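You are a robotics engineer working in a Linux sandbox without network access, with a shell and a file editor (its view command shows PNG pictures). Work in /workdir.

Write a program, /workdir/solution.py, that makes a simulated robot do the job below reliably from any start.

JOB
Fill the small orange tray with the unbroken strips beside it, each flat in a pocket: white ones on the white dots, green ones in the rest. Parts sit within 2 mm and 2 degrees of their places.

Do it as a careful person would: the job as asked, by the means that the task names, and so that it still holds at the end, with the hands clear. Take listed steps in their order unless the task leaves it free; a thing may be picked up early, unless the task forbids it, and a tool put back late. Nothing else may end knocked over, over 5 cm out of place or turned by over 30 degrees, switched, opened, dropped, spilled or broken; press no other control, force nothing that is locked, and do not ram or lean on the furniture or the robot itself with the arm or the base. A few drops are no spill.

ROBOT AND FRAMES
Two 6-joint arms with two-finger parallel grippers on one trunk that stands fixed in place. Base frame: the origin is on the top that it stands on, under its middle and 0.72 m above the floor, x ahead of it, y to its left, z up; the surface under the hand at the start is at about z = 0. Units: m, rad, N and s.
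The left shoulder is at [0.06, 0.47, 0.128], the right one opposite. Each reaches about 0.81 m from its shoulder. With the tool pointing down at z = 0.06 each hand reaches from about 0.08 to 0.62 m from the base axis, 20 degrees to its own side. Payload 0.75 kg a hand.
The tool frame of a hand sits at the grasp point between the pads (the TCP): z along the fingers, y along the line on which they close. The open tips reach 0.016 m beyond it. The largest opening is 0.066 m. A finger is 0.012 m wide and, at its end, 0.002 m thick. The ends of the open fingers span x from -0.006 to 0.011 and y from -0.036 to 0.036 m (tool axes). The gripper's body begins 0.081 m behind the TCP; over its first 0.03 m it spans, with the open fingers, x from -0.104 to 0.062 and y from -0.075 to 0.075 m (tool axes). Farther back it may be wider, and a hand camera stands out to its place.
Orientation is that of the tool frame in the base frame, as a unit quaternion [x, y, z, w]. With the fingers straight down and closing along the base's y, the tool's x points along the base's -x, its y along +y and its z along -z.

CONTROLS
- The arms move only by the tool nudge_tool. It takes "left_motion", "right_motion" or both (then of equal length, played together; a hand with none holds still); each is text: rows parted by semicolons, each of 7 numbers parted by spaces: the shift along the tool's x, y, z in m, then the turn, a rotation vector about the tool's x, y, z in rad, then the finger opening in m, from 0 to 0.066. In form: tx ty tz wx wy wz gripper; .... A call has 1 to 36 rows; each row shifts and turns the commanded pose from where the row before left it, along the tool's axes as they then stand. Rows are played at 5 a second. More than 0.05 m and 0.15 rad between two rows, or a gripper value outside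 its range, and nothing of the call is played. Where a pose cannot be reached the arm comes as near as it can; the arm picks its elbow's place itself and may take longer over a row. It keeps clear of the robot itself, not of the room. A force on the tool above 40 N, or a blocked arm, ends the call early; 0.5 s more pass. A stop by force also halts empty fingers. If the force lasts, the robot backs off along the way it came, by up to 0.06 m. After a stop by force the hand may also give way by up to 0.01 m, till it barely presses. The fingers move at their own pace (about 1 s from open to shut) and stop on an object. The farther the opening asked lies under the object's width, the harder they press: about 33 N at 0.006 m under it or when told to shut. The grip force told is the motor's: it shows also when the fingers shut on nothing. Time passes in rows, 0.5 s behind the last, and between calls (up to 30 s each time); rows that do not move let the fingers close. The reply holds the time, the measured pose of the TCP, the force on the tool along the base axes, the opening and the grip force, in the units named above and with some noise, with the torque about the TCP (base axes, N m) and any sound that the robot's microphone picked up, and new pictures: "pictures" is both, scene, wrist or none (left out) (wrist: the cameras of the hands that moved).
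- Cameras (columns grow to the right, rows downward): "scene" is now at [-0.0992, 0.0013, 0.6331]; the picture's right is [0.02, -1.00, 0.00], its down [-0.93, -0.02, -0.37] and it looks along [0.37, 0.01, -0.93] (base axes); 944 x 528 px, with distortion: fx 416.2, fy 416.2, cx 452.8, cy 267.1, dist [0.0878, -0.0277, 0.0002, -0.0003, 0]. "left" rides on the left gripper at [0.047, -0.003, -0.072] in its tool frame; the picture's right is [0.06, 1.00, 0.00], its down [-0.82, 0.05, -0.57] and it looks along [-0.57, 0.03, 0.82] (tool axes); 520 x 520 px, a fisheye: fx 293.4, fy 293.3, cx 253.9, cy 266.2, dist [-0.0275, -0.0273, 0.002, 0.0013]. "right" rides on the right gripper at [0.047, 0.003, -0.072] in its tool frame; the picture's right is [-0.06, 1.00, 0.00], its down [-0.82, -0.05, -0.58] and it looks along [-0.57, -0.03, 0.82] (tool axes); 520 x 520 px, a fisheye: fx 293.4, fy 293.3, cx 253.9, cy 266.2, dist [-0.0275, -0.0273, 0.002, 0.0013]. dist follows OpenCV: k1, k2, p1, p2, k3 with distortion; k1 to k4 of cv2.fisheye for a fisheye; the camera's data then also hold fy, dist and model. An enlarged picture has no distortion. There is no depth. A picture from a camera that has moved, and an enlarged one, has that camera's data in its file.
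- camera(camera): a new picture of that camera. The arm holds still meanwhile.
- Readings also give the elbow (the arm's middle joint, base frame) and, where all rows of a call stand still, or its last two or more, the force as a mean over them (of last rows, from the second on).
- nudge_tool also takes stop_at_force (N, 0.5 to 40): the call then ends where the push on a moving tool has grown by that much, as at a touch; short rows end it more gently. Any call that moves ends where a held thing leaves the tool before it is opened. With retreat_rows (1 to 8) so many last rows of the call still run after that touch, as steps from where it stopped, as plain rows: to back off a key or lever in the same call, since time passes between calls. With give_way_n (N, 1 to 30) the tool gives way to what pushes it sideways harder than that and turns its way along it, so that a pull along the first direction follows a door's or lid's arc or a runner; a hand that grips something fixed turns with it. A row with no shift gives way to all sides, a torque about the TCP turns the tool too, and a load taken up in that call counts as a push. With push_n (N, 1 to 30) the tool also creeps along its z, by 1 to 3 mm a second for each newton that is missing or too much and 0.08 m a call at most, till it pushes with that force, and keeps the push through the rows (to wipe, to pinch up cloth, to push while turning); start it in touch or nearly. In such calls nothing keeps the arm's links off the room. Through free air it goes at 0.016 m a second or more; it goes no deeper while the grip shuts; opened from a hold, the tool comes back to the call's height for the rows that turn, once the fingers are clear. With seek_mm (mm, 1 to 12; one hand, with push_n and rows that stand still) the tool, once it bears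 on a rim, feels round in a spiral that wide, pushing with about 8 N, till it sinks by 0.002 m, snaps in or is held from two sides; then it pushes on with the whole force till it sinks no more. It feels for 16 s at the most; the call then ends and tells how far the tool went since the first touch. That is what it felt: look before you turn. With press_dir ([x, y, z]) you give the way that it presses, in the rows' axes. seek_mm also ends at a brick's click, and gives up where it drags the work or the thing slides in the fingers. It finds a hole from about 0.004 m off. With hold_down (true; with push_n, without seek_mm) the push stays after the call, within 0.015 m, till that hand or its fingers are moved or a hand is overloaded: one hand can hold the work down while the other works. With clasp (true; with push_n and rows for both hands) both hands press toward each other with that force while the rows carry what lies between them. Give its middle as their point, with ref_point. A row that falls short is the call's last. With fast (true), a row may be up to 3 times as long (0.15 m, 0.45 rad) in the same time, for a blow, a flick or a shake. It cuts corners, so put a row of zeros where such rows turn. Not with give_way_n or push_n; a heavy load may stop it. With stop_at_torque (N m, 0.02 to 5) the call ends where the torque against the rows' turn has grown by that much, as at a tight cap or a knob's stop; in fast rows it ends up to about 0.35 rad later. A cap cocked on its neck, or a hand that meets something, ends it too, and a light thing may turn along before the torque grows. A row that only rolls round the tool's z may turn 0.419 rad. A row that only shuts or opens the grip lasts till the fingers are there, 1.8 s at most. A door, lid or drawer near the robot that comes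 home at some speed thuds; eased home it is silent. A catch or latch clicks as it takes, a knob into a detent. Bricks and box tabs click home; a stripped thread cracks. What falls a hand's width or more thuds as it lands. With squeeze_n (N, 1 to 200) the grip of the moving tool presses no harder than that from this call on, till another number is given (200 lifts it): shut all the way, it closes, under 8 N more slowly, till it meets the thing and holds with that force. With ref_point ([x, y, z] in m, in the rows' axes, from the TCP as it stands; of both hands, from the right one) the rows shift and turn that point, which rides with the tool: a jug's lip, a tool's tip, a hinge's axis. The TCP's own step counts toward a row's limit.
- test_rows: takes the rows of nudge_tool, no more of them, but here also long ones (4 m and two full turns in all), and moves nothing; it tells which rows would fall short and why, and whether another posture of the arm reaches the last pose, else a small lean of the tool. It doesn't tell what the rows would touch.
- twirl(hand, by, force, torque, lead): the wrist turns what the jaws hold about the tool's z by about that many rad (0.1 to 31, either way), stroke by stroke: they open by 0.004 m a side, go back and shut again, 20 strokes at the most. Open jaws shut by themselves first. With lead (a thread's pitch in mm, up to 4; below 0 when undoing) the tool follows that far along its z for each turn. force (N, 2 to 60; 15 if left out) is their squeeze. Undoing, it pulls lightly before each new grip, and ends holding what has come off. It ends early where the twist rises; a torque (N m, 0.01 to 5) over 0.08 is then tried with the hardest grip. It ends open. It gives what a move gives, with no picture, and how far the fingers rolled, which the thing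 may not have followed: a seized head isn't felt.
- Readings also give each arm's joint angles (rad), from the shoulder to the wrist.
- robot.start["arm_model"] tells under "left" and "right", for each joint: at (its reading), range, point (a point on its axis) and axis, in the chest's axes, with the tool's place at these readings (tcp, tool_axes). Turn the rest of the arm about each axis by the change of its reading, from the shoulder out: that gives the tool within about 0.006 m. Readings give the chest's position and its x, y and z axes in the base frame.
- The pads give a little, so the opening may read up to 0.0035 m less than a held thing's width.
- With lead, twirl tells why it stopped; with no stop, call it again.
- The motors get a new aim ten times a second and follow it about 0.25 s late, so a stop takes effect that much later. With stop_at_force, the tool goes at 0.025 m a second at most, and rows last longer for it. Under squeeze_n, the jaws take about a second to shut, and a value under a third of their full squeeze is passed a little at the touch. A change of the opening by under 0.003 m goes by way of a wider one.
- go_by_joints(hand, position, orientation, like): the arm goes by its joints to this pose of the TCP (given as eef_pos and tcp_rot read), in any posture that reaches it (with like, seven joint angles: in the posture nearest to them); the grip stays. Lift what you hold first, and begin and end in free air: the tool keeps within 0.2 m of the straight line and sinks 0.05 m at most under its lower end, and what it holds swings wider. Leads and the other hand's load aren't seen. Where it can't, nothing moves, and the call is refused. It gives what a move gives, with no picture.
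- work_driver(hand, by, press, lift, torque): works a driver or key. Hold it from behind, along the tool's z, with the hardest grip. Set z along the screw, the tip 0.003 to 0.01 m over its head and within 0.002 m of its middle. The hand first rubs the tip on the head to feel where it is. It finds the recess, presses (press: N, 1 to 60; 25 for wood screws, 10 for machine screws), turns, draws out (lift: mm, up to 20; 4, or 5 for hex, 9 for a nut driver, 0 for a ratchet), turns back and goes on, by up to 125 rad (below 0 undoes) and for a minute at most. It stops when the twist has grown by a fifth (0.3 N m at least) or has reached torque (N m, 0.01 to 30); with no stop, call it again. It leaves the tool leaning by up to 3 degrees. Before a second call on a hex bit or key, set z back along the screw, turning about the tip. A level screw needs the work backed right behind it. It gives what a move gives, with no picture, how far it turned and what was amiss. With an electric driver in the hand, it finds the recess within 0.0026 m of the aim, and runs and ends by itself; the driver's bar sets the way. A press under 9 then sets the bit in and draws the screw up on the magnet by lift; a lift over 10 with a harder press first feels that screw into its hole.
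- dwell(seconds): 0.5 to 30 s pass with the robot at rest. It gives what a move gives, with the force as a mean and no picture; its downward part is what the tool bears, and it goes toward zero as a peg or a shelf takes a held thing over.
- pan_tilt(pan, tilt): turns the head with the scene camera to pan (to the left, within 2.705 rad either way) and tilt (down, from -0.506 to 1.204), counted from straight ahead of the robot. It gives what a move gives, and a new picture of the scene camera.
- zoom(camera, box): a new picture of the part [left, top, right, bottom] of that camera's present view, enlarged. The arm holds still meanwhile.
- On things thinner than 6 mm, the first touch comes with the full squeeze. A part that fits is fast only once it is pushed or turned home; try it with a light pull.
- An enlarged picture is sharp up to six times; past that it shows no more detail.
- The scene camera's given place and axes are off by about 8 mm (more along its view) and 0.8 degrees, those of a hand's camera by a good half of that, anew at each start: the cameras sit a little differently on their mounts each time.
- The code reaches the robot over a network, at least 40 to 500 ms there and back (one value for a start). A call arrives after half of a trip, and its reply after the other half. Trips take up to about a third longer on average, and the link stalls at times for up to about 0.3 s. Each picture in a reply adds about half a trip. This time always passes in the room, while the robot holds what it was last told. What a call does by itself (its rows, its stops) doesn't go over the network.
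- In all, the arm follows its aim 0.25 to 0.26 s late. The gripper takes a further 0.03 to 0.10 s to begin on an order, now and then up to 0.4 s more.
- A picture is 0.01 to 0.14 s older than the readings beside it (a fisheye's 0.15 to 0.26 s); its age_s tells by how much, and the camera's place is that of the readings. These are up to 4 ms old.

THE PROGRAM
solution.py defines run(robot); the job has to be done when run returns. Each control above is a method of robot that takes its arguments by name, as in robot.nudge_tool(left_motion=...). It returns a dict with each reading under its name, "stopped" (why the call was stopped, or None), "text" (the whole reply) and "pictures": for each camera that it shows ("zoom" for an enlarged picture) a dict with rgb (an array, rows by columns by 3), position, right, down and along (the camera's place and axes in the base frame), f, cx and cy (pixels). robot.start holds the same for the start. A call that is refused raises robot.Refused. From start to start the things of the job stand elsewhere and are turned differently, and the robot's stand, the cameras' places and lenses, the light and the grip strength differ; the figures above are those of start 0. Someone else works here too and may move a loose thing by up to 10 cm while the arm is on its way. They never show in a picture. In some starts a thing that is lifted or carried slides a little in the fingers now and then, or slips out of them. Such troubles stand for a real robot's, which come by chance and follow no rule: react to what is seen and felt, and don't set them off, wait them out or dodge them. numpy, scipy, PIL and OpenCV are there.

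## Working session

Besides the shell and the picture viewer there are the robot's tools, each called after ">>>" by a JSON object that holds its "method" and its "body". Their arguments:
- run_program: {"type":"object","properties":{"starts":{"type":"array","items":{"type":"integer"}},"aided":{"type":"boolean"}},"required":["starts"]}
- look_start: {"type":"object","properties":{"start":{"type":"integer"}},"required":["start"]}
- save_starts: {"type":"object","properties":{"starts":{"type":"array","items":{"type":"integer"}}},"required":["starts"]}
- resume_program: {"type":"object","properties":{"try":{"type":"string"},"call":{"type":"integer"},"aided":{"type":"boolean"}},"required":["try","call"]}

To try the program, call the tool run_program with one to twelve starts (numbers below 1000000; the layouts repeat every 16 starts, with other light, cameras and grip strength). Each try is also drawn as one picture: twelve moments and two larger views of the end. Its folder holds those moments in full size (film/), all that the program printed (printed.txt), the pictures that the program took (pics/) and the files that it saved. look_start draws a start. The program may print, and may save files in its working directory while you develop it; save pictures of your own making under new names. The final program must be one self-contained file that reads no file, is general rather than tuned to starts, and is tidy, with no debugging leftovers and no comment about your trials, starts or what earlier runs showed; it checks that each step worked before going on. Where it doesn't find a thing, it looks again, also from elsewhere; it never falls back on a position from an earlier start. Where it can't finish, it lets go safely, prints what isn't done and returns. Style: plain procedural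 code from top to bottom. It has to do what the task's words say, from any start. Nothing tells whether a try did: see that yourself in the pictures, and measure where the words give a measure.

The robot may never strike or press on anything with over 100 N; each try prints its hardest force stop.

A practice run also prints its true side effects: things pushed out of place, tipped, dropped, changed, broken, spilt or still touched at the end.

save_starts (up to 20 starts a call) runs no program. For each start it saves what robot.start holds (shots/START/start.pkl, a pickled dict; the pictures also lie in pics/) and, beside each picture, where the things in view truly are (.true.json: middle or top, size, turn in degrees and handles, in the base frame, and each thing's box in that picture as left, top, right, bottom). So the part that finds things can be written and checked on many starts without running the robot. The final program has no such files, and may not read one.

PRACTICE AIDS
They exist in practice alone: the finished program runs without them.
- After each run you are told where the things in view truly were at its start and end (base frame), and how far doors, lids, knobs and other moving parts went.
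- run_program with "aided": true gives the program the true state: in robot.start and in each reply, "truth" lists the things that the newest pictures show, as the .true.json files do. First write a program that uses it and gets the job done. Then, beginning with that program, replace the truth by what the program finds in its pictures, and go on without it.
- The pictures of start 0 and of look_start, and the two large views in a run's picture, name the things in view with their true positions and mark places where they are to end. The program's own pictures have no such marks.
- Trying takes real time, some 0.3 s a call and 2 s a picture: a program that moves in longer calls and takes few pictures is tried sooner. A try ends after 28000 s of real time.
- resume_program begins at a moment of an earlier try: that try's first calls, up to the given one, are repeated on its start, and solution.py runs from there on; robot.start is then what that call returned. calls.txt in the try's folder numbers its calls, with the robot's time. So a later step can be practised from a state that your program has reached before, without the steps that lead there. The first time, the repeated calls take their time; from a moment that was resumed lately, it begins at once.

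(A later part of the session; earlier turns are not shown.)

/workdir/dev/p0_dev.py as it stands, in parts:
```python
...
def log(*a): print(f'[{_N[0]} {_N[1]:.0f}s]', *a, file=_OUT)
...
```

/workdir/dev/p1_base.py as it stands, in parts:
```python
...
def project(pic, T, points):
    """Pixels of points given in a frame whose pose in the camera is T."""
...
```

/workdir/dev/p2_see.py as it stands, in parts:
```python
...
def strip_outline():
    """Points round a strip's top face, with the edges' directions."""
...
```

```bash
cd /workdir && cat dev/x1.py; ls runs runs/008_start12; cat runs/008_start12/out.txt | cut -c1-220
```

```text
def look(robot, arm):
    pic = robot.camera(camera=arm["hand"])["pictures"][arm["hand"]]
    pic["fingers"] = finger_mask(pic, inv(arm["eye"]), arm["gap"])
    pic["pose"] = tool_pose(arm) @ arm["eye"]
    return pic

def zoom_on(robot, pic, points):
    pixels = project(pic, inv(told_pose(pic)), points)
    size = pic["rgb"].shape[1::-1]
    box = np.r_[np.clip(pixels.min(0), 0, size), np.clip(pixels.max(0), 0, size)]
    return robot.zoom(camera="scene", box=[int(v) for v in box])["pictures"]["zoom"]

SQUARE = np.array([[1, 1, 0], [1, -1, 0], [-1, -1, 0], [-1, 1, 0.]])
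def level(T, z=None):
    return moved(T[0, 3], T[1, 3], T[2, 3] if z is None else z, rz=yaw_of(T))

def run(robot):
    robot = Spy(robot)
    arms = [new_arm(robot.start, hand) for hand in ("left", "right")]
    for arm in arms:
        arm["park"] = moved(0.30, arm["side"] * 0.46, 0.2) @ DOWN
        jump(robot, arm, arm["park"])
    wide = robot.pan_tilt(pan=0, tilt=1.2)["pictures"]["scene"]
    tray = moved(0.165, 0.005, rz=0.0175)
    pic = zoom_on(robot, wide, apply(tray, SQUARE * 0.13))
    T, n = fit_tray(pic, inv(told_pose(pic)) @ tray, 0.03)
    camera = level(told_pose(pic) @ T, 0) @ inv(T)
    camera[:2, 3] = pic["position"][:2]
    tray = camera @ T
    log("tray", n, six(tray) * 1e3)
    keep("tray", pic=pic, T=T)
    F = moved(0.2, 0, HEIGHT)
    pic = zoom_on(robot, wide, apply(F, SQUARE * [0.28, 0.44, 0]))
    keep("scene", pic=pic, camera=camera)
    strips = [s for s in find_strips(pic, inv(camera) @ F, 0.28, 0.44) if 0.064 < s["length"] < 0.082]
    log(len(strips))
    for s in strips: s["pose"] = F @ s["pose"]
    for arm in arms:
        hand, side = arm["hand"], arm["side"]
        station = lambda yaw, z=0.06: moved(0.22, side * 0.2, z, rz=yaw) @ DOWN
        jump(robot, arm, station(-side * 0.8, 0.13))
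        reply = robot.nudge_tool(**rows_through(arm, [arm["command"]]), pictures="wrist")
        pic = reply["pictures"][hand]
        T, k = fit_fingers(pic, inv(told_pose(pic)) @ read_pose(arm, reply), reply[hand + "_finger_gap"])
        arm["eye"] = inv(T)
        log("fingers", k, six(arm["eye"]) * 1e3)
        for z in (0.11, 0.06):
            travel(robot, arm, (tray @ moved(0.02, 0, z, rz=-side * 0.785) @ DOWN, 0.03))
            pic = look(robot, arm)
            T, n = fit_tray(pic, inv(pic["pose"]) @ tray, 0.035)
            arm["offset"] = inverse(arm, tray @ inv(T) @ inv(arm["eye"])) - arm["read"]
            log("offset", n, arm["offset"] * 1e3)
        mine = sorted([s for s in strips if s["pose"][1, 3] * side > 0], key=lambda s: norm(s["pose"][:2, 3] - [0.2, side * 0.2]))
        for colour, along, pocket in (("green", 0.0, 7 + side * 5), ("white", 0.027, 6 + side * 5)):
            s = [x for x in mine if x["colour"] == colour][0]
            S = min([s["pose"], s["pose"] @ moved(rz=np.pi)], key=lambda T: abs(inverse(arm, T @ DOWN)[5]))
            grip = moved(along, 0, -0.004) @ DOWN @ inv(TIP)
            arm["opening"] = 0.03
            travel(robot, arm, (moved(z=0.05) @ S @ grip, 0.035), (moved(z=0.028) @ S @ grip, 0.012))
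            for h in (0.0, None):
                pic = look(robot, arm)
                if h is not None:
                    c = min(find_strips(pic, inv(pic["pose"]) @ S, 0.08, 0.06), key=lambda c: norm(c["pose"][:2, 3]))
                    log("coarse", c["colour"], c["length"], c["width"], six(c["pose"]) * 1e3)
                    S = S @ c["pose"] @ moved(rz=0 if c["pose"][0, 0] > 0 else np.pi)
                T, k = fit_strip(pic, inv(pic["pose"]) @ S, colour, [0.005, 0.005, 0.005, 0.02, 0.02, 0.05])
                keep("strip", pic=pic, guess=inv(pic["pose"]) @ S, colour=colour, T=T, eye=arm["eye"])
                S = pic["pose"] @ T
                log("strip", k * 100, six(S)[:3] * 1e3, S[2, :2] * 1e3, "tip", six(inv(S) @ tool_pose(arm) @ TIP @ DOWN) * 1e3)
                if h is not None:
                    travel(robot, arm, (moved(z=0.012) @ S @ grip, 0.008), (moved(z=0.001) @ S @ grip, 0.004))
                    inch(robot, arm, S @ grip)
            set_opening(robot, arm, 0.006)
            log("gap", arm["gap"], robot.last[hand + "_finger_force"])
            travel(robot, arm, (moved(z=0.04) @ S @ grip, 0.012))
            pic = look(robot, arm)
            T, k = fit_strip(pic, inv(arm["eye"]) @ inv(grip), colour, [0.005, 0.001, 0.003, 0.02, 0.03, 0.02])
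            keep("held", pic=pic, guess=inv(arm["eye"]) @ inv(grip), colour=colour, T=T, eye=arm["eye"])
            grip = inv(arm["eye"] @ T)
            log("held", arm["gap"], k * 100, six(grip @ TIP @ DOWN) * 1e3)
            P = tray @ POCKETS[pocket] @ moved(z=HEIGHT)
            travel(robot, arm, (moved(z=0.035) @ P @ grip, 0.035), (moved(z=0.012) @ P @ grip, 0.008))
            seen = tray
            for h in (0.003, 0.002, -0.004, None):
                pic = look(robot, arm)
                Tt, n = fit_tray(pic, inv(pic["pose"]) @ seen, 0.012)
                T, k = fit_strip(pic, inv(arm["eye"]) @ inv(grip), colour, [0.005, 0.001, 0.003, 0.02, 0.03, 0.02])
                keep("over", pic=pic, guess=inv(arm["eye"]) @ inv(grip), colour=colour, T=T, Tt=Tt, eye=arm["eye"])
                grip = inv(arm["eye"] @ T)
                seen = pic["pose"] @ Tt
                P = seen @ POCKETS[pocket] @ moved(z=HEIGHT)
                log("over", n, k * 100, "grip", six(grip @ TIP @ DOWN) * 1e3, "rel", six(inv(P) @ pic["pose"] @ T) * 1e3)
                if h is None: break
                if h != 0.002: travel(robot, arm, (P @ moved(z=h) @ grip, 0.003))
                if h > 0: inch(robot, arm, P @ moved(z=h) @ grip)
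            set_opening(robot, arm, 0.02)
            travel(robot, arm, (moved(z=0.02) @ tool_pose(arm), 0.006))
            pic = look(robot, arm)
            Tt, n = fit_tray(pic, inv(pic["pose"]) @ seen, 0.012)
            guess = Tt @ POCKETS[pocket] @ moved(z=HEIGHT + FLOOR_Z - RIB_Z)
            T, k = fit_strip(pic, guess, colour, [0.005, 0.005, 0.003, 0.2, 0.05, 0.05])
            keep("laid", pic=pic, guess=guess, colour=colour, T=T, Tt=Tt, eye=arm["eye"])
            log("laid", n, k * 100, six(inv(guess) @ T) * 1e3)
            travel(robot, arm, (moved(z=0.02) @ tool_pose(arm), 0.02))
        travel(robot, arm, (arm["park"], 0.035))
    keep("tray", pic=zoom_on(robot, wide, apply(tray, SQUARE * 0.13)))
runs:
002_start1
003_start0
004_start0
005_start0
005_start3
005_start4
006_start0
006_start3
007_start3
007_start4
007_start5
007_start8
008_start12
008_start5
008_start8

runs/008_start12:
calls.txt
film
film.png
log.pkl
out.txt
pics
printed.txt
solution.py
[4 5s] tray 637 [165.6  -0.1   0.    0.    0.   18.2]
[5 5s] 14
[7 8s] fingers 0.9833333333333333 [  40.9    0.7  -63.7 -495.4 -459.3 1458.8]
[9 11s] offset 548 [-22.9  16.4 -26.2  35.1  42.8 -94.6]
[11 12s] offset 465 [-22.8  12.7 -19.9  34.5  38.1 -92.9]
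[13 15s] coarse green 0.073 0.015 [ 3. -2.  0.  0.  0.  0.]
[13 15s] strip [100. 100. 100.] [178.6 177.9  11. ] [-41.4  -4.8] tip [ -5.3   2.1  18.3   2.  -32.4   5. ]
[14 18s]    inch [ 1.3 -3.5  1.  -2.5] [ 4.5  5.9 -3.1 -2.9 -3.7  2.4]
[15 18s]    inch [-0.4  0.9 -1.4 -3.8] [ 1.7 -7.1  1.2 -2.8 -3.7 -0.3]
[16 19s]    inch [ 0.3 -0.5 -0.3  1.8] [-1.1 12.5 -1.4  1.2  3.  -4.5]
[17 20s]    inch [-0.2  0.4 -0.2  1.8] [ 0.4  0.4  0.4 -0.5 -2.7  2.5]
[18 21s]    inch [-0.3  0.8 -0.2  1.8] [ 1.1  0.3  0.5 -2.   6.9  4.2]
[19 22s]    inch [ 1.1 -1.7 -0.4  1.9] [-1.3  1.5 -0.8  0.3 -2.7  0.4]
[20 23s]    inch [-0.9  1.8 -0.3 -3.9] [-0.1  0.3  1.3 -0.8  2.5 -0.5]
[21 24s]    inch [-0.3 -0.4 -0.4  1.8] [-0.1 12.2 -0.7  2.9  3.1 -4.6]
[22 25s]    inch [ 0.2 -1.   1.3  1.7] [-0.8 10.6 -1.   4.8 -5.1 -0.8]
[23 25s] strip [ 71.9 100.  100. ] [178.7 177.3   9.8] [-32.3   4.7] tip [-1.7 -0.2 -4.1 -8.8  5.9 -3.4]
[24 27s] gap 0.0134 19.7
[26 28s] held 0.0134 [ 74. 100. 100.] [ -0.6  -0.1  -4.  -15.8   4.6  -3.8]
[28 32s] over 347 [ 65.6 100.  100. ] grip [ -0.3  -0.2  -5.2 -10.7 -26.6   1.8] rel [-3.2 -1.7 13.3 -1.2 37.3 -8. ]
[29 34s]    inch [ 0.2  0.  -0.6 -1. ] [ 2.7 -3.8  1.3 -0.4  1.2  0.8]
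[30 35s]    inch [-0.6  0.7 -0.7 -1.2] [ 0.2 11.9 -0.2 -0.6  3.1 -1.5]
[31 36s]    inch [ 0.5 -0.2 -0.4 -1.1] [-0.3 17.4 -4.9  0.7  7.7 -0.9]
[32 37s]    inch [-0.7  1.2 -0.3 -1.3] [ 0.4 17.   1.6 -1.1  0.1 -1.3]
[33 38s]    inch [ 0.2 -0.4 -0.2 -1.1] [-0.2  0.4  0.2  2.   1.9 -1.2]
[34 39s]    inch [-0.1  0.7 -0.1 -1.1] [ 0.3 -0.3  0.8 -0.9 -1.8 -0.5]
[35 40s]    inch [ 0.7 -1.1 -0.1 -0.9] [-0.3 -0.5  1.3 -1.5 -3.2 -0.8]
[36 40s]    inch [ 0.4 -0.  -0.5 -1. ] [ 0.7  1.4 -0.8 -5.8 -4.2  0.8]
[37 42s]    inch [-0.1  0.5 -0.5 -1.1] [-0.3 12.1 -1.3 -2.   3.4 -1.8]
[38 42s] over 292 [ 70.8 100.  100. ] grip [ -0.3  -0.1  -5.2 -10.6 -29.   -0.3] rel [ 0.5 -0.3  3.5 -2.3 -5.1  1.7]
[38 42s]    inch [-0.2  0.6 -1.5 -1.7] [-0.3 12.1 -1.3 -2.   3.4 -1.8]
[39 43s]    inch [ 0.3 -0.2 -1.3 -1.7] [-0.2 14.3 -2.4 -0.5  4.3 -1.7]
[40 44s]    inch [-0.6  1.4 -1.1 -1.8] [-0.4 15.1  1.8  0.2 -0.7 -3. ]
[41 45s]    inch [-0.4  0.3 -0.5 -1.7] [ 0.3 16.9  2.8  3.   2.3 -1.7]
[42 46s]    inch [-0.1 -0.1 -0.4 -1.7] [ 0.  21.4  0.7  3.7  3.9 -1.8]
[43 46s] over 289 [ 68.8 100.  100. ] grip [ -0.5  -0.   -4.2 -11.7  -3.2  -1. ] rel [ -0.1   0.4   1.2   2.8 -26.5   2.3]
[45 48s] over 289 [ 70.8 100.  100. ] grip [-0.5 -0.  -4.3 -9.  -9.8 -0.2] rel [ 0.6 -0.   0.6 -7.3  5.6 -1.6]
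[48 50s] laid 359 [ 97.9 100.  100. ] [ 0.7 -0.1  4.  -3.5 27.7 -1. ]
[51 56s] coarse white 0.07200000000000001 0.015 [ 2.5 -1.   0.   0.   0.   0. ]
[51 56s] strip [ 86.5 100.  100. ] [252.1 183.8   8.8] [-30.6  -5.2] tip [ 23.    1.3  23.3   5.2 -26.4   2.4]
[52 58s]    inch [ 0.7  0.2 -0.   0.8] [ 1.2  4.9  4.2 -0.9 -0.2  1.1]
[53 59s]    inch [-0.4 -0.6 -0.1  2.4] [-0.1  1.2 -1.6  1.6  0.7  4.4]
[54 60s]    inch [ 0.  -0.2 -0.1 -0.4] [-0.4 -0.1  0.6  3.3 -5.8 -1.4]
[55 60s] strip [ 93.8 100.   64.3] [252.8 185.4  10.3] [-9.2  6.5] tip [28.5 -0.3 -6.  -7.8 24.7 -4.2]
[56 61s] gap 0.0134 17.7
[58 63s] held 0.0134 [76.  14.3 71.4] [ 28.9  -0.2  -5.  -18.9  18.4   2.8]
[60 67s] over 205 [75.  57.1 71.4] grip [ 28.8  -0.3  -6.3 -43.1  40.6   2.5] rel [  0.4  -5.1  12.6  20.8 -20.8  -0.7]
[61 69s]    inch [ 0.8  2.6 -6.4  4.9] [-4.8  8.2 16.4 -1.9 -8.1  0.7]
[62 70s]    inch [-1.1 -1.6 -1.3 -2.7] [ 2.4 11.9  1.9 -1.2 -4.4  3.5]
[63 71s]    inch [-0.2  0.7 -1.   0.6] [-0.1 17.  -2.2  2.5  0.4 -3.7]
[64 72s]    inch [ 0.4  0.6 -0.   0.7] [-0.8 17.   1.2 -0.3  5.   0. ]
[65 73s]    inch [ 0.4 -1.7 -1.1  1.1] [ 0.5  2.2 -0.7 -3.3 -2.8  1.3]
[66 74s]    inch [-0.3  0.8 -1.1  0.6] [ 0.4 12.   0.9 -0.7 -2.1  1.3]
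[67 75s]    inch [ 0.1  0.5 -0.7 -1. ] [ 0.2 13.6  3.  -1.7  2.6 -0.6]
[68 76s]    inch [ 0.4 -1.6  1.2  1.2] [-0.3 16.  -1.2 -0.8  0.2  0.3]
[69 76s]    inch [ 0.2  0.4 -0.6  1. ] [ -0.2 -11.7   4.1  -0.9  -6.9   0.7]
[70 76s] over 172 [75.  57.1 85.7] grip [ 28.   -0.3  -5.  -44.7 -33.3  -0.2] rel [ 1.2 -0.6  4.6  0.7 82.4  1.2]
[70 76s]    inch [-0.1  0.9 -0.3 -1.1] [ -0.2 -11.7   4.1  -0.9  -6.9   0.7]
[71 78s]    inch [ 0.6 -1.  -0.7 -0.7] [-0.1  0.3  1.6 -0.9 -3.3 -1. ]
[72 79s]    inch [-0.4  1.5 -1.  -1.1] [-0.  12.   0.4 -2.7  1.8 -0.9]
[73 80s]    inch [ 0.5 -1.8  0.2 -0.7] [ 0.3 13.4  0.3 -0.5 -4.7 -0.5]
[74 81s]    inch [ 0.2 -0.5  0.4 -0.9] [-0.6 -1.6  1.8  1.2 -7.7 -1.9]
[75 82s]    inch [-0.6  0.9  0.1 -1. ] [  0.4 -12.8   4.1   0.5  -4.4  -0.6]
[76 83s]    inch [ 0.1 -1.  -0.1 -0.8] [-0.4  2.5 -4.7  4.1  3.9 -1.4]
[77 84s]    inch [-0.3  0.4 -1.3 -0.7] [  0.3  -1.4   7.2   0.1 -10.   -0.9]
[78 85s]    inch [-0.3  1.1 -1.4 -0.9] [-0.1 14.1 -2.   0.2  5.9 -0.7]
[79 85s] over 173 [78.1 42.9 78.6] grip [ 28.   -0.2  -4.9 -47.2 -32.6   1. ] rel [ 1.5 -0.4  5.7  5.2 81.6 -0.4]
[81 87s] over 159 [62.5 92.9 50. ] grip [ 27.5  -0.3  -4.  -38.6 -91.9  -3.4] rel [  2.1  -0.4   1.6 -13.5  50.7   3. ]
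[84 90s] laid 205 [ 83.3 100.  100. ] [   1.3    0.4    2.6 -142.4  -43.8    3. ]
[88 98s] fingers 0.9666666666666667 [  43.8    6.8  -66.8 -472.4 -506.6 1565.9]
[90 101s] offset 513 [  1.9 -37.2  58.2  32.6 -62.8  24.7]
[92 102s] offset 446 [  1.1 -35.5  59.7  32.8 -65.3  23.4]
[94 106s] coarse green 0.068 0.014 [-2.5 -4.5  0.   0.   0.   0. ]
[94 106s] strip [ 97.9 100.  100. ] [ 127.6 -263.     4.7] [-60.2 -28.3] tip [ -1.    2.7  26.1  22.9 -54.9  -7.9]
[95 108s]    inch [0.4 2.1 0.6 2.1] [-0.4  2.5  3.3  0.  -4.9 -1. ]
[96 109s]    inch [-0.5 -1.1 -1.5 -5.2] [ 2.2 -3.6 -0.  -0.7 -2.4  5.1]
[97 110s]    inch [ 0.2  1.2  0.7 -1.6] [-1.1  8.1 -1.1  3.2  2.1  2.7]
[98 111s]    inch [-0.1 -0.7 -0.6  0.7] [ 0.4 -8.8  0.9  0.6 -4.   0.9]
[99 112s]    inch [ 0.5  0.1 -0.1  0.7] [-0.8 11.2 -0.6 -1.3  3.5 -0.5]
[100 113s]    inch [-0.3  0.3 -0.1 -3.5] [-0.1  1.3 -0.7  0.2 -4.4  1.6]
[101 114s]    inch [-0.4  0.2 -0.2 -3.5] [ 0.2  0.5  0.6  4.6 -7.3  2. ]
[102 115s]    inch [-0.2  0.2 -0.2 -1.5] [-0.7  1.3 -0.3  5.4 -0.9 -1. ]
[103 115s] strip [ 90.6 100.  100. ] [ 127.2 -263.4    5.5] [-48.4 -23.2] tip [ 0.5  0.1 -4.6 -1.4 12.6  1. ]
[104 116s] gap 0.0134 19.2
[106 118s] held 0.0134 [ 68.8 100.  100. ] [-0.2 -0.2 -4.  -6.  26.8  7.5]
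[108 122s] over 257 [ 66.7  92.9 100. ] grip [ -0.3  -0.2  -4.1 -11.7  26.1   9.7] rel [-0.3 -1.9 10.9  8.8 -4.8 -0.9]
[109 123s]    inch [-1.9 -2.3 -2.4  1.4] [-2.5  8.2  1.6  5.5 -0.5 -4.4]
[110 124s]    inch [ 1.1  0.7 -1.9 -2.4] [-0.9 15.8 -3.5  0.3  2.1 -2.6]
[111 125s]    inch [-2.2 -1.6 -1.6  4. ] [ 1.9 16.7  0.6  1.6  2.9  1.5]
[112 126s]    inch [ 0.  -0.5 -1.  -2.2] [-0.8 20.  -1.1  3.7  6.6 -3.5]
[113 127s]    inch [ 0.3  0.3  0.3 -0.3] [ 0.1 21.2 -1.5 -1.3  5.9  0.8]
[114 127s] over 233 [ 66.7 100.  100. ] grip [  0.4  -0.6  -6.6  -6.2 -36.7  20.8] rel [ -0.4   0.3   4.8 -11.8  63.8  -9.5]
[114 127s]    inch [ 0.4 -0.7 -2.8  9.8] [ 0.1 21.2 -1.5 -1.3  5.9  0.8]
[115 128s]    inch [-0.6 -0.7 -2.4  7.5] [ -0.4  13.8   2.6   1.   -1.4 -13.4]
[116 129s]    inch [-0.3 -0.7 -2.3  3.2] [ 0.2 18.9 -1.2  2.5  6.8 -9. ]
[117 130s]    inch [-0.5 -0.5 -1.4  3.2] [  0.7  18.2   3.5   0.1   2.9 -10.1]
[118 131s]    inch [-0.8 -0.3 -0.9  1.4] [  0.6  23.6  -1.7   4.    9.9 -10.2]
[119 132s]    inch [-0.7 -0.2 -0.9  3.3] [ 1.  23.6  4.8  3.8  3.6 -2.6]
[120 133s]    inch [-0.7 -0.4 -0.9  3.2] [ 0.1 25.6  7.6  6.4 -6.7 -8.5]
[121 134s]    inch [-0.7 -0.5 -0.8  1.6] [ 1.4 33.1 -0.2  3.5  6.5 -5.8]
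[122 135s]    inch [-0.6 -0.6 -0.7  3.6] [ 1.8 31.6  8.8  3.  -1.5 -1.4]
[123 135s] over 229 [ 69.8 100.  100. ] grip [  0.3  -0.6  -6.5 -14.5 -35.5  21.6] rel [  0.7   0.7   2.6 -22.1  62.5  -4.9]
[125 137s] over 213 [ 68.8 100.  100. ] grip [  0.3  -0.4  -5.7  -4.6 -60.7  14.6] rel [ 0.3  0.6  1.7 -1.2 29.3  7.6]
[128 140s] laid 273 [ 97.9 100.  100. ] [  0.2   0.7   5.6 -25.8  48.8   6.6]
[131 145s] coarse white 0.07 0.014 [-3.5 -2.5  0.   0.   0.   0. ]
[131 145s] strip [ 97.9 100.  100. ] [ 191.5 -218.4    5. ] [-66.7 -16.6] tip [ 27.5  -0.   27.4  11.8 -63.1   0.5]
[132 147s]    inch [-0.6  1.5  0.8  3.6] [ 0.1  5.4  0.9  2.5  3.5 -3.4]
[133 148s]    inch [-1.6 -1.1 -0.5  0.3] [ 0.5 -7.3 -1.7  4.6  5.7 -5.5]
[134 149s]    inch [-0.4 -1.2 -0.6  4.5] [-0.9 12.8 -0.3  2.2  9.1 -4.5]
[135 150s]    inch [0.3 0.1 0.5 4.3] [ 0.4 12.9 -0.9 -4.2  6.8 -2.5]
[136 151s]    inch [-0.2 -0.6 -0.9 -3.5] [ 0.9 -7.5 -0.1 -3.   1.3  2. ]
[137 152s]    inch [-1.  -1.7 -0.7 -1.3] [-0.5 12.9  0.3 -0.5  7.   6. ]
[138 153s]    inch [-0.1 -0.5  0.9  0.4] [-1.1 11.3 -0.   0.3  8.2 -1.5]
[139 154s]    inch [-0.1  1.  -1.  -4.1] [ 0.3 -6.7 -0.8  1.4  1.5  1.7]
[140 155s]    inch [-1.2 -0.9 -0.2 -1.5] [ 0.8 12.3 -1.1  2.9  3.7  2.2]
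[141 155s] strip [ 84.4 100.  100. ] [ 191.6 -218.1    5.7] [-61.4 -20.5] tip [28.1  0.8 -4.6 20.3 -1.4  5.1]
[142 157s] gap 0.0134 17.4
[144 158s] held 0.0134 [ 66.7  35.7 100. ] [27.6 -0.1 -5.8  8.1 12.4  9.2]
[146 162s] over 242 [ 76. 100. 100.] grip [27.1 -0.2 -9.2  7.6 76.2  7.4] rel [  0.3  -2.3  12.9   2.1 -72.6   6.6]
[147 164s]    inch [-0.8  1.4  0.8 -3.7] [-0.8  2.2 -6.5  0.1  7.   4.6]
[148 165s]    inch [0.3 0.  0.4 1.1] [ -0.6 -11.6   0.5   2.2  -4.7  -1.6]
[149 166s]    inch [-0.4 -0.2 -1.7 -0.8] [  0.3 -10.8   0.3  -1.5  -0.6   0.8]
[150 167s]    inch [ 0.6 -1.9 -2.1  1.4] [-0.6 12.9  2.7 -2.3  2.5 -0.2]
[151 168s]    inch [-0.5  0.6 -1.5 -1. ] [ 0.5 18.2 -2.3 -0.3  3.2  0.8]
[152 169s]    inch [ 0.1 -1.7 -0.9  1.5] [ 0.5 18.6  0.4 -2.5  2.   1.1]
[153 170s]    inch [0.3 0.2 1.  1.1] [-0.7 20.7 -3.1 -1.8  7.5 -1.7]
[154 171s]    inch [-0.4  0.1 -0.3 -0.8] [  0.4 -10.7   1.2  -2.   -1.6   0.7]
[155 172s]    inch [-0.4 -0.9 -0.6 -0.6] [-0.6  0.7  0.8  4.5  3.  -0.6]
[156 172s] over 198 [ 63.5  42.9 100. ] grip [27.4 -0.  -6.  15.5 10.6 10.4] rel [-0.1  1.   2.5  2.3 76.2 -1.6]
[156 172s]    inch [-0.2 -1.1  1.5  2.1] [-0.6  0.7  0.8  4.5  3.  -0.6]
[157 173s]    inch [-0.7  0.5 -0.7 -0.9] [ 0.4 -8.8 -0.4  0.8  2.4  0.2]
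[158 174s]    inch [ 0.5 -0.5 -0.2  2.1] [-0.6 12.3 -2.8  0.1  0.5 -1.6]
[159 175s]    inch [-1.   1.2 -0.  -0.8] [ 0.7  0.9 -1.2  2.6  1.7 -0.3]
[160 176s]    inch [-0.6 -1.1  0.3  2.2] [ 0.1  0.3 -2.   2.9  4.3 -1.9]
[161 177s]    inch [0.  0.7 0.3 2.1] [  0.1 -10.4  -1.2   0.8   2.5  -2.1]
[162 178s]    inch [-0.4 -1.2  0.   2.2] [-0.5  0.3 -0.8  1.4  2.9 -3.1]
[163 179s]    inch [0.  0.4 0.8 2.2] [ 0.3  0.2 -3.2 -0.2  6.8 -1.5]
[164 180s]    inch [-1.  -1.4 -0.9  2.2] [-0.3 -9.7  1.5  3.1  1.  -3.6]
[165 180s] over 205 [ 58.3  42.9 100. ] grip [27.5 -0.1 -6.  18.1 13.1  9.3] rel [-0.   1.9  5.3 12.4 77.2 -0. ]
[167 182s] over 189 [ 68.8  42.9 100. ] grip [27.5  0.1 -5.9 28.  14.9 11.5] rel [-0.1 -0.1 -0.1 -5.9 -0.  -2.2]
[170 186s] laid 253 [ 99. 100. 100.] [  0.1  -0.1   1.3 -32.4  47.7  -0.2]
```

```bash
cd /workdir && grep -v inch runs/008_start5/out.txt | cut -c1-200; echo; grep -v inch runs/008_start8/out.txt | cut -c1-200; cat dev/vis.py
```

```text
[4 5s] tray 637 [175.4   2.1  -0.    0.   -0.   15.3]
[5 5s] 15
[7 8s] fingers 0.9666666666666667 [  44.6   -0.8  -69.7 -497.9 -458.1 1449.8]
[9 11s] offset 571 [-52.6  -0.9 -11.5  93.8  16.6  25.4]
[11 13s] offset 494 [-52.   -2.2 -12.3  93.   19.3  24. ]
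[13 16s] coarse green 0.074 0.015 [ 4.5 -4.   0.   0.   0.   0. ]
[13 16s] strip [ 95.8 100.  100. ] [143.6 180.3  12.2] [-38.8   4.1] tip [ -6.4   5.4  17.5  -4.  -33.1   3. ]
[23 26s] strip [ 83.3 100.  100. ] [143.7 179.4  11.6] [-38.5   0.4] tip [-0.7  0.4 -2.6 13.5  8.1 -5.7]
[24 28s] gap 0.006 0.0
[26 30s] held 0.006 [17.7 21.4 64.3] [ 1.8 -1.3 -3.9 15.4  4.9 19.4]
[28 33s] over 379 [33.3  0.  78.6] grip [ 2.4 -1.5 -8.8 14.2 22.6 23.2] rel [ -3.5  -1.6  17.2   1.5 -18.9  -3.3]
[36 42s] over 331 [26.  0.  0.] grip [  2.5  -0.9 -19.2  12.3  14.3  28.1] rel [ 0.8 -1.6 13.  10.   9.7 -3.2]
[45 50s] over 317 [20.8  7.1  0. ] grip [  1.4  -1.1 -21.5  12.2  22.   21.8] rel [ 2.6 -2.1 12.  45.6  0.7  0.7]
[47 52s] over 312 [25.   7.1  0. ] grip [  2.   -0.9 -22.6  11.1  22.4  30.2] rel [  1.5  -1.2  12.7 -10.1 -14.3  -5.2]
[50 60s] laid 339 [ 19.8  71.4 100. ] [  -1.9    1.9   -1.2 -195.1   -0.2    6.6]
[53 66s] coarse white 0.073 0.015 [ 4. -4.  0.  0.  0.  0.]
[53 66s] strip [ 96.9 100.  100. ] [199.  203.   10.7] [-32.3  -5.1] tip [ 18.3   2.8  20.1   1.8 -26.1  -0.6]
[56 69s] strip [ 77.1 100.  100. ] [199.  202.6  10.1] [-44.    2.1] tip [26.5 -0.6 -3.2 -4.4 -8.7 -5.8]
[57 70s] gap 0.0136 19.7
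[59 72s] held 0.0136 [ 74.   0. 100.] [26.4 -0.2 -4.9 -2.8 30.5 -7.1]
[61 76s] over 268 [ 71.9  64.3 100. ] grip [ 26.4  -0.3  -2.7  -0.2 -15.1  -8.8] rel [-3.1  7.7 10.6 -4.4 44.2 19.8]
[71 86s] over 223 [ 64.6 100.  100. ] grip [26.8 -0.2 -3.  -3.7 14.4 -3.6] rel [  0.2  -0.3   3.3   5.1 -35.4  -1.1]
[80 94s] over 219 [65.6 78.6 85.7] grip [26.9 -0.2 -3.3  2.4 17.1 -3.9] rel [  0.4  -0.2   2.    1.1 -37.2   0.3]
[82 96s] over 222 [ 72.9  71.4 100. ] grip [ 26.4  -0.2  -2.7   3.  -31.5  -3.1] rel [ 0.8  0.7  1.2  1.5 46.4 -0.6]
[85 99s] laid 275 [ 99. 100. 100.] [ 0.6  0.6  1.6 12.1 60.1 -0.2]
[89 108s] fingers 0.9833333333333333 [  45.2    1.6  -68.9 -473.4 -503.9 1569.6]
[91 110s] offset 516 [-34.2  40.6 -64.5  -5.9  51.8 -98.7]
[93 112s] offset 472 [ -36.3   32.2  -50.4   -4.4   43.6 -102.3]
[95 115s] coarse green 0.07421327209472657 0.015773669242858886 [ 4.5  8.2  0.   0.   0.  17.2]
[95 115s] strip [ 84.4 100.  100. ] [ 247.7 -217.3   12.4] [-37.   11.5] tip [ -4.4 -10.8  18.  -15.7 -35.  -21.1]
[103 124s] strip [100. 100. 100.] [ 248.4 -217.    11. ] [-35.8   8.8] tip [-0.5  0.1 -2.8 17.1 -2.4 -2.6]
[104 125s] gap 0.0136 17.7
[106 127s] held 0.0136 [ 70.8 100.  100. ] [-0.2 -0.  -2.  14.6  6.3  1. ]
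[108 130s] over 239 [ 72.9 100.  100. ] grip [-0.4  0.  -2.  19.4  5.5  2.2] rel [-1.6 -1.  12.2 -2.2  0.3 -2. ]
[118 140s] over 219 [ 72.9 100.  100. ] grip [ -0.1   0.1  -2.8  24.2 -14.1  -0.2] rel [-0.6  0.9  3.9  1.1 20.5  3.2]
[127 148s] over 217 [ 74. 100. 100.] grip [-0.2 -0.  -2.8 14.5 -7.9  0.6] rel [-0.3  0.4  0.9  4.1  8.8 -1.8]
[129 150s] over 207 [ 74. 100. 100.] grip [  0.1  -0.   -3.5   8.2 -55.8  -2.5] rel [-0.9  0.6 -0.3  8.  49.6  3.8]
[132 153s] laid 277 [100. 100. 100.] [-0.9  0.7  2.7  8.7 47.7  1.1]
[135 158s] coarse white 0.0731786880493164 0.015263882637023926 [ 4.   5.4  0.   0.   0.  15.6]
[135 158s] strip [ 89.6 100.  100. ] [ 257.7 -171.    10.7] [-64.6  15.2] tip [ 20.   -8.8  20.2 -24.1 -57.2 -19.2]
[141 164s] strip [ 85.4 100.  100. ] [ 259.  -170.7    9. ] [-62.9   9. ] tip [25.7 -0.4 -2.4 11.1  1.6  2.3]
[142 165s] gap 0.0136 19.8
[144 167s] held 0.0136 [ 67.7  50.  100. ] [26.1 -0.1 -2.4 17.6 -2.1 10.8]
[146 171s] over 242 [ 67.7  92.9 100. ] grip [26.   0.  -2.5  5.9  0.6 12.8] rel [-5.  -1.9 13.1 11.3 -5.6  4.6]
[156 181s] over 216 [ 58.3 100.  100. ] grip [26.2  0.2 -2.6  8.8 13.8  6.9] rel [  0.1  -0.2   2.4  -3.7 -21.5   6.7]
[165 189s] over 213 [ 53.1 100.  100. ] grip [26.3 -0.  -2.7  7.9  6.6  3. ] rel [  0.1  -0.2   2.4  -9.  -16.8   2.7]
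[167 191s] over 202 [ 61.5  85.7 100. ] grip [ 26.1   0.1  -2.7   1.2 -25.7   3.7] rel [ 0.1  0.4 -0.1 10.6 36.6  3. ]
[170 194s] laid 268 [ 91.7 100.  100. ] [  0.1   0.3   1.9 -19.4  67.    0.3]

[4 5s] tray 637 [172.2   4.6  -0.    0.   -0.   20.9]
[5 5s] 15
[7 8s] fingers 1.0 [  48.    -5.7  -80.  -489.6 -452.7 1463.2]
[9 11s] offset 536 [-17.2  -5.3   0.5   6.2  -7.6 -13.8]
[11 13s] offset 497 [-15.5  -7.    3.9   5.6 -10.4 -12.7]
[13 16s] coarse green 0.07200000000000001 0.014 [ 1.5 -2.5  0.   0.   0.   0. ]
[13 16s] strip [ 83.3 100.   85.7] [168.6 197.3  10.2] [-27.   -7.1] tip [ -3.6   4.2  19.9   2.  -18.5   2.7]
[23 26s] strip [81.2 92.9 57.1] [168.7 197.1  10.4] [-36.7 -16.7] tip [-1.4  0.1 -4.1 10.9 -4.1 -4. ]
[24 28s] gap 0.0135 16.8
[26 29s] held 0.0135 [55.2 85.7 85.7] [-1.3  0.3 -3.8 17.6  4.3 -2.2]
[28 33s] over 384 [ 72.9 100.  100. ] grip [-1.7  0.1 -3.2 16.5  6.4 -1.9] rel [ 1.  -0.6 13.3  5.2 -5.8 -1.8]
[38 43s] over 354 [ 66.7 100.  100. ] grip [-1.5  0.1 -3.8  5.9 -5.4 -3.7] rel [ 0.  -1.   2.7  7.  16.2  3.7]
[42 47s] over 355 [ 57.3 100.  100. ] grip [ -1.3   0.2  -4.5  -8.1 -19.9  -4.6] rel [-0.1 -0.1  2.  27.2 33.9  0.4]
[44 49s] over 340 [ 64.6 100.  100. ] grip [ -1.6   0.   -3.4  -8.5 -21.9  -3.4] rel [ 0.8 -0.3  0.3 -5.  -7.4 -1.5]
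[47 53s] laid 389 [ 93.8 100.   85.7] [  0.7  -0.5   5.  -15.9  27.1  -0.2]
[50 57s] coarse white 0.07200000000000001 0.015 [ 1.5 -2.   0.   0.   0.   0. ]
[50 57s] strip [ 99. 100. 100.] [231.7 165.3   9.9] [-54.5   6.4] tip [ 23.    4.2  21.3  -4.9 -51.9  -0.6]
[57 65s] strip [ 84.4 100.  100. ] [231.2 165.1   9.3] [-67.9  12.1] tip [26.8  0.3 -3.1 -0.8 -9.  -3.9]
[58 66s] gap 0.0135 18.2
[60 68s] held 0.0135 [ 71.9  85.7 100. ] [ 27.    0.2  -6.7 -17.6  65.4   2.1]
[62 71s] over 262 [ 58.3  35.7 100. ] grip [ 27.1  -0.4  -2.3 -22.  -33.2  -8.4] rel [ -1.5  -2.8   8.7   7.3 102.2   5.9]
[69 78s] over 222 [ 67.7  57.1 100. ] grip [ 27.1  -0.1  -3.6 -28.4  -8.3  -2. ] rel [  0.5  -0.4   2.8  14.  -34.4  -6. ]
[74 83s] over 220 [ 70.8  57.1 100. ] grip [ 27.3  -0.1  -3.7 -34.  -20.7  -3. ] rel [ -0.6  -0.2   1.8  21.6 -16.5   0.1]
[76 85s] over 208 [68.8 85.7 85.7] grip [ 27.7  -0.2  -3.8 -25.4 -71.9  -8. ] rel [-0.1  0.1 -1.1 -7.3 51.8  7. ]
[79 88s] laid 254 [ 90.6 100.   78.6] [-0.2  0.1  1.8 17.3 44.7  9. ]
[83 97s] fingers 0.95 [  44.2    2.   -62.  -465.4 -503.1 1571.5]
[85 100s] offset 476 [ -37.7   14.6  -26.4  -20.1   76.8 -125.6]
[87 101s] offset 440 [ -38.7    8.5  -16.3  -16.6   73.  -127.2]
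[89 105s] coarse green 0.073 0.015 [-7. -3.  0.  0.  0.  0.]
[89 105s] strip [ 99. 100. 100.] [ 238.4 -236.6   11. ] [-47.5  -0.9] tip [  8.4   0.8  18.8  -3.2 -49.6   3.3]
[98 114s] strip [ 95.8 100.  100. ] [ 238.8 -236.    10.1] [-35.9   0.3] tip [-0.1 -0.7 -2.9 -4.3 11.2 -0.4]
[99 116s] gap 0.0135 17.0
[101 118s] held 0.0135 [ 74. 100. 100.] [ 0.6 -0.1 -1.7  1.2  8.4  2.8]
[103 121s] over 259 [ 74. 100. 100.] grip [ 0.6 -0.1 -1.9 -3.9  5.7  3.6] rel [-2.7 -2.8 13.3  0.8  1.2  3.1]
[109 128s] over 236 [ 72.9 100.  100. ] grip [ 0.6 -0.  -1.8 -0.2  2.4  3.6] rel [ 0.2  0.4  3.3 -8.2  4.2 -1.4]
[118 136s] over 220 [ 74. 100. 100.] grip [  0.6  -0.   -1.5   1.  -11.5   5.7] rel [ -0.5   0.2   1.9 -12.5  20.9  -3.4]
[120 138s] over 228 [ 66.7 100.  100. ] grip [  1.1  -0.1  -4.  -24.6 -46.2   6.9] rel [-0.   1.4  1.1 33.  37.8 -3.3]
[123 141s] laid 273 [ 72.9 100.  100. ] [ -0.3   0.8   4.3 119.2  54.3  -4.4]
[126 146s] coarse white 0.073 0.015 [-6. -5.  0.  0.  0.  0.]
[126 146s] strip [ 71.9 100.  100. ] [ 250.2 -188.6    9.9] [-90.8 -16.7] tip [ 30.2   1.7  21.6  12.1 -85.1  -1.9]
[133 153s] strip [ 67.7 100.  100. ] [ 250.5 -188.     9. ] [-82.5 -18.2] tip [26.7 -0.5 -2.9  0.2 11.  -0.9]
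[134 154s] gap 0.0135 18.3
[136 156s] held 0.0135 [ 60.4  64.3 100. ] [26.4 -0.2 -2.9  4.3 11.1 -4.6]
[138 160s] over 236 [ 57.3  78.6 100. ] grip [26.3 -0.2 -3.2 11.2 22.7 -4.7] rel [ -3.7  -2.4  11.5  -5.3 -12.6   6.6]
[148 170s] over 204 [ 57.3  92.9 100. ] grip [26.4 -0.1 -3.4 10.7 20.  -1.8] rel [-0.3  0.   3.1  3.  -6.1 -1.2]
[153 175s] over 191 [ 59.4  92.9 100. ] grip [26.5 -0.1 -3.4 13.1 24.5 -0.7] rel [ -0.1   0.6   1.5  -0.6 -12.6   0.9]
[155 176s] over 179 [ 70.8 100.  100. ] grip [ 26.8  -0.   -3.8   5.6 -24.8   0.4] rel [ 0.2  0.5 -1.6  6.9 53.1 -0.3]
[158 180s] laid 244 [ 92.7 100.  100. ] [ 0.   0.5  1.6 -7.7 64.1 -0.5]
import numpy as np, cv2
from scipy.spatial.transform import Rotation as Rot
def pose(R,p):
    T=np.eye(4);T[:3,:3]=R;T[:3,3]=p;return T
def exp6(x): return pose(Rot.from_rotvec(x[3:]).as_matrix(),x[:3])
def log6(T): return np.r_[T[:3,3],Rot.from_matrix(T[:3,:3]).as_rotvec()]
inv=np.linalg.inv
def apply(T,P): return P@T[:3,:3].T+T[:3,3]
def told(pic):
    return pose(Rot.from_matrix(np.array([pic['right'],pic['down'],pic['along']]).T).as_matrix(),pic['position'])
def project(pic,P):
    x,y,z=P[...,0],P[...,1],P[...,2]
    if pic.get('model')=='fisheye':
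        r=np.hypot(x,y)+1e-12;t=np.arctan2(r,z);k=pic['dist'];t2=t*t
        s=t*(1+t2*(k[0]+t2*(k[1]+t2*(k[2]+t2*k[3]))))/r
        u,v=x*s,y*s
    else:
        u,v=x/z,y/z
        if 'dist' in pic:
            k=pic['dist'];a,b=u,v;r2=a*a+b*b
            s=1+k[0]*r2+k[1]*r2*r2+k[4]*r2**3
            u=a*s+2*k[2]*a*b+k[3]*(r2+2*a*a); v=b*s+k[2]*(r2+2*b*b)+2*k[3]*a*b
    return np.stack([pic['f']*u+pic['cx'],pic.get('fy',pic['f'])*v+pic['cy']],-1)
def sample(img,uv):
    sh=uv.shape[:-1]
    from scipy.ndimage import map_coordinates
    if img.ndim==2: return map_coordinates(img,[uv[...,1],uv[...,0]],order=1,mode='nearest')
    return np.stack([map_coordinates(img[...,c],[uv[...,1],uv[...,0]],order=1,mode='nearest') for c in range(3)],-1)
```

View /workdir/runs/008_start12/film.png

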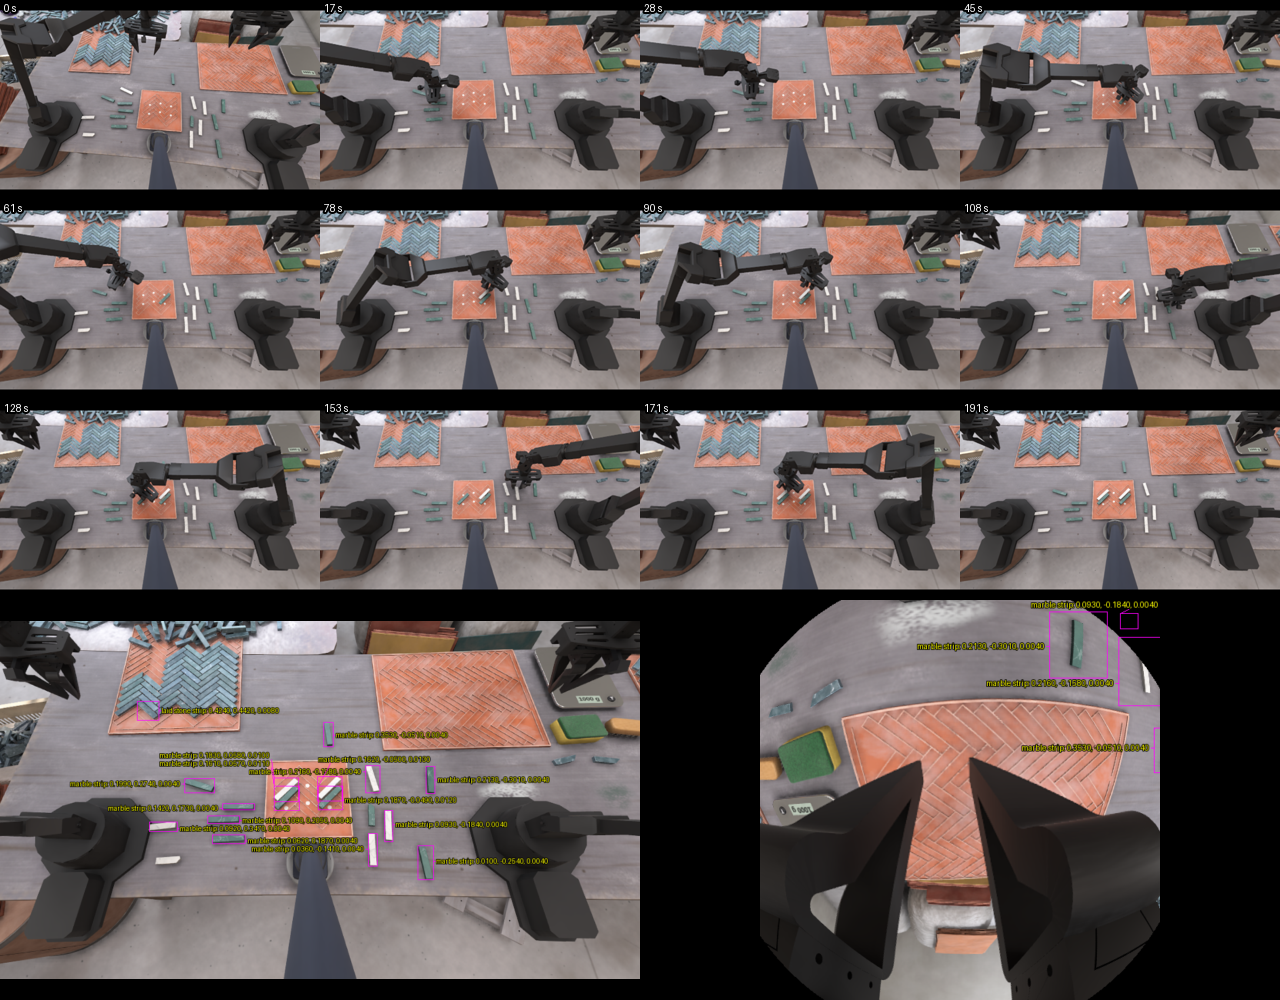

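```bash
cd /workdir && cat > dev/lib.py <<'EOF'
import sys, pickle, numpy as np, cv2
def load_code(*parts):
    g={}
    exec('\n'.join(open(f'/workdir/dev/{p}.py').read() for p in parts), g)
    g['log']=lambda *a: None; g['keep']=lambda *a,**k: None
    return g
def records(run):
    out=[]
    with open(f'/workdir/runs/{run}/log.pkl','rb') as f:
        while True:
            try: out.append(pickle.load(f))
            except Exception: break
    return out
def sheet(imgs, cols, path):
    h=max(i.shape[0] for i in imgs); w=max(i.shape[1] for i in imgs)
    rows=(len(imgs)+cols-1)//cols
    S=np.zeros((rows*h,cols*w,3),np.uint8)
    for k,i in enumerate(imgs): S[k//cols*h:k//cols*h+i.shape[0],k%cols*w:k%cols*w+i.shape[1]]=i
    cv2.imwrite(path,S[...,::-1])
np.set_printoptions(precision=1, suppress=True, linewidth=200)
EOF
cat > dev/b1.py <<'EOF'
from lib import *
globals().update(load_code('p1_base','p2_see'))
R=records(sys.argv[1]); sel=[int(a) for a in sys.argv[2:]]
ims=[]
for tag,n,d in R:
    if n not in sel or 'guess' not in d: continue
    pic=d['pic']; T=d['T']; P,_=strip_outline()
    px=project(pic,T,P); c=px.mean(0); k=3
    x0=int(c[0]-70); y0=int(max(0,px[:,1].min()-25)); y1=int(min(520,px[:,1].max()+25))
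    im=cv2.resize(pic['rgb'][y0:y1,x0:x0+140],None,fx=k,fy=k,interpolation=cv2.INTER_CUBIC)
    for p in px[::2]: cv2.circle(im,tuple(np.round((p-[x0,y0]+.5)*k-.5).astype(int)),1,(255,0,0),-1)
    cv2.putText(im,f'{tag} {n}',(5,15),0,.5,(255,255,0))
    ims.append(im)
sheet(ims,4,'/tmp/a.png')
EOF
cd dev && python b1.py 008_start5 95 108 129 132
```

```text
(no output)
```

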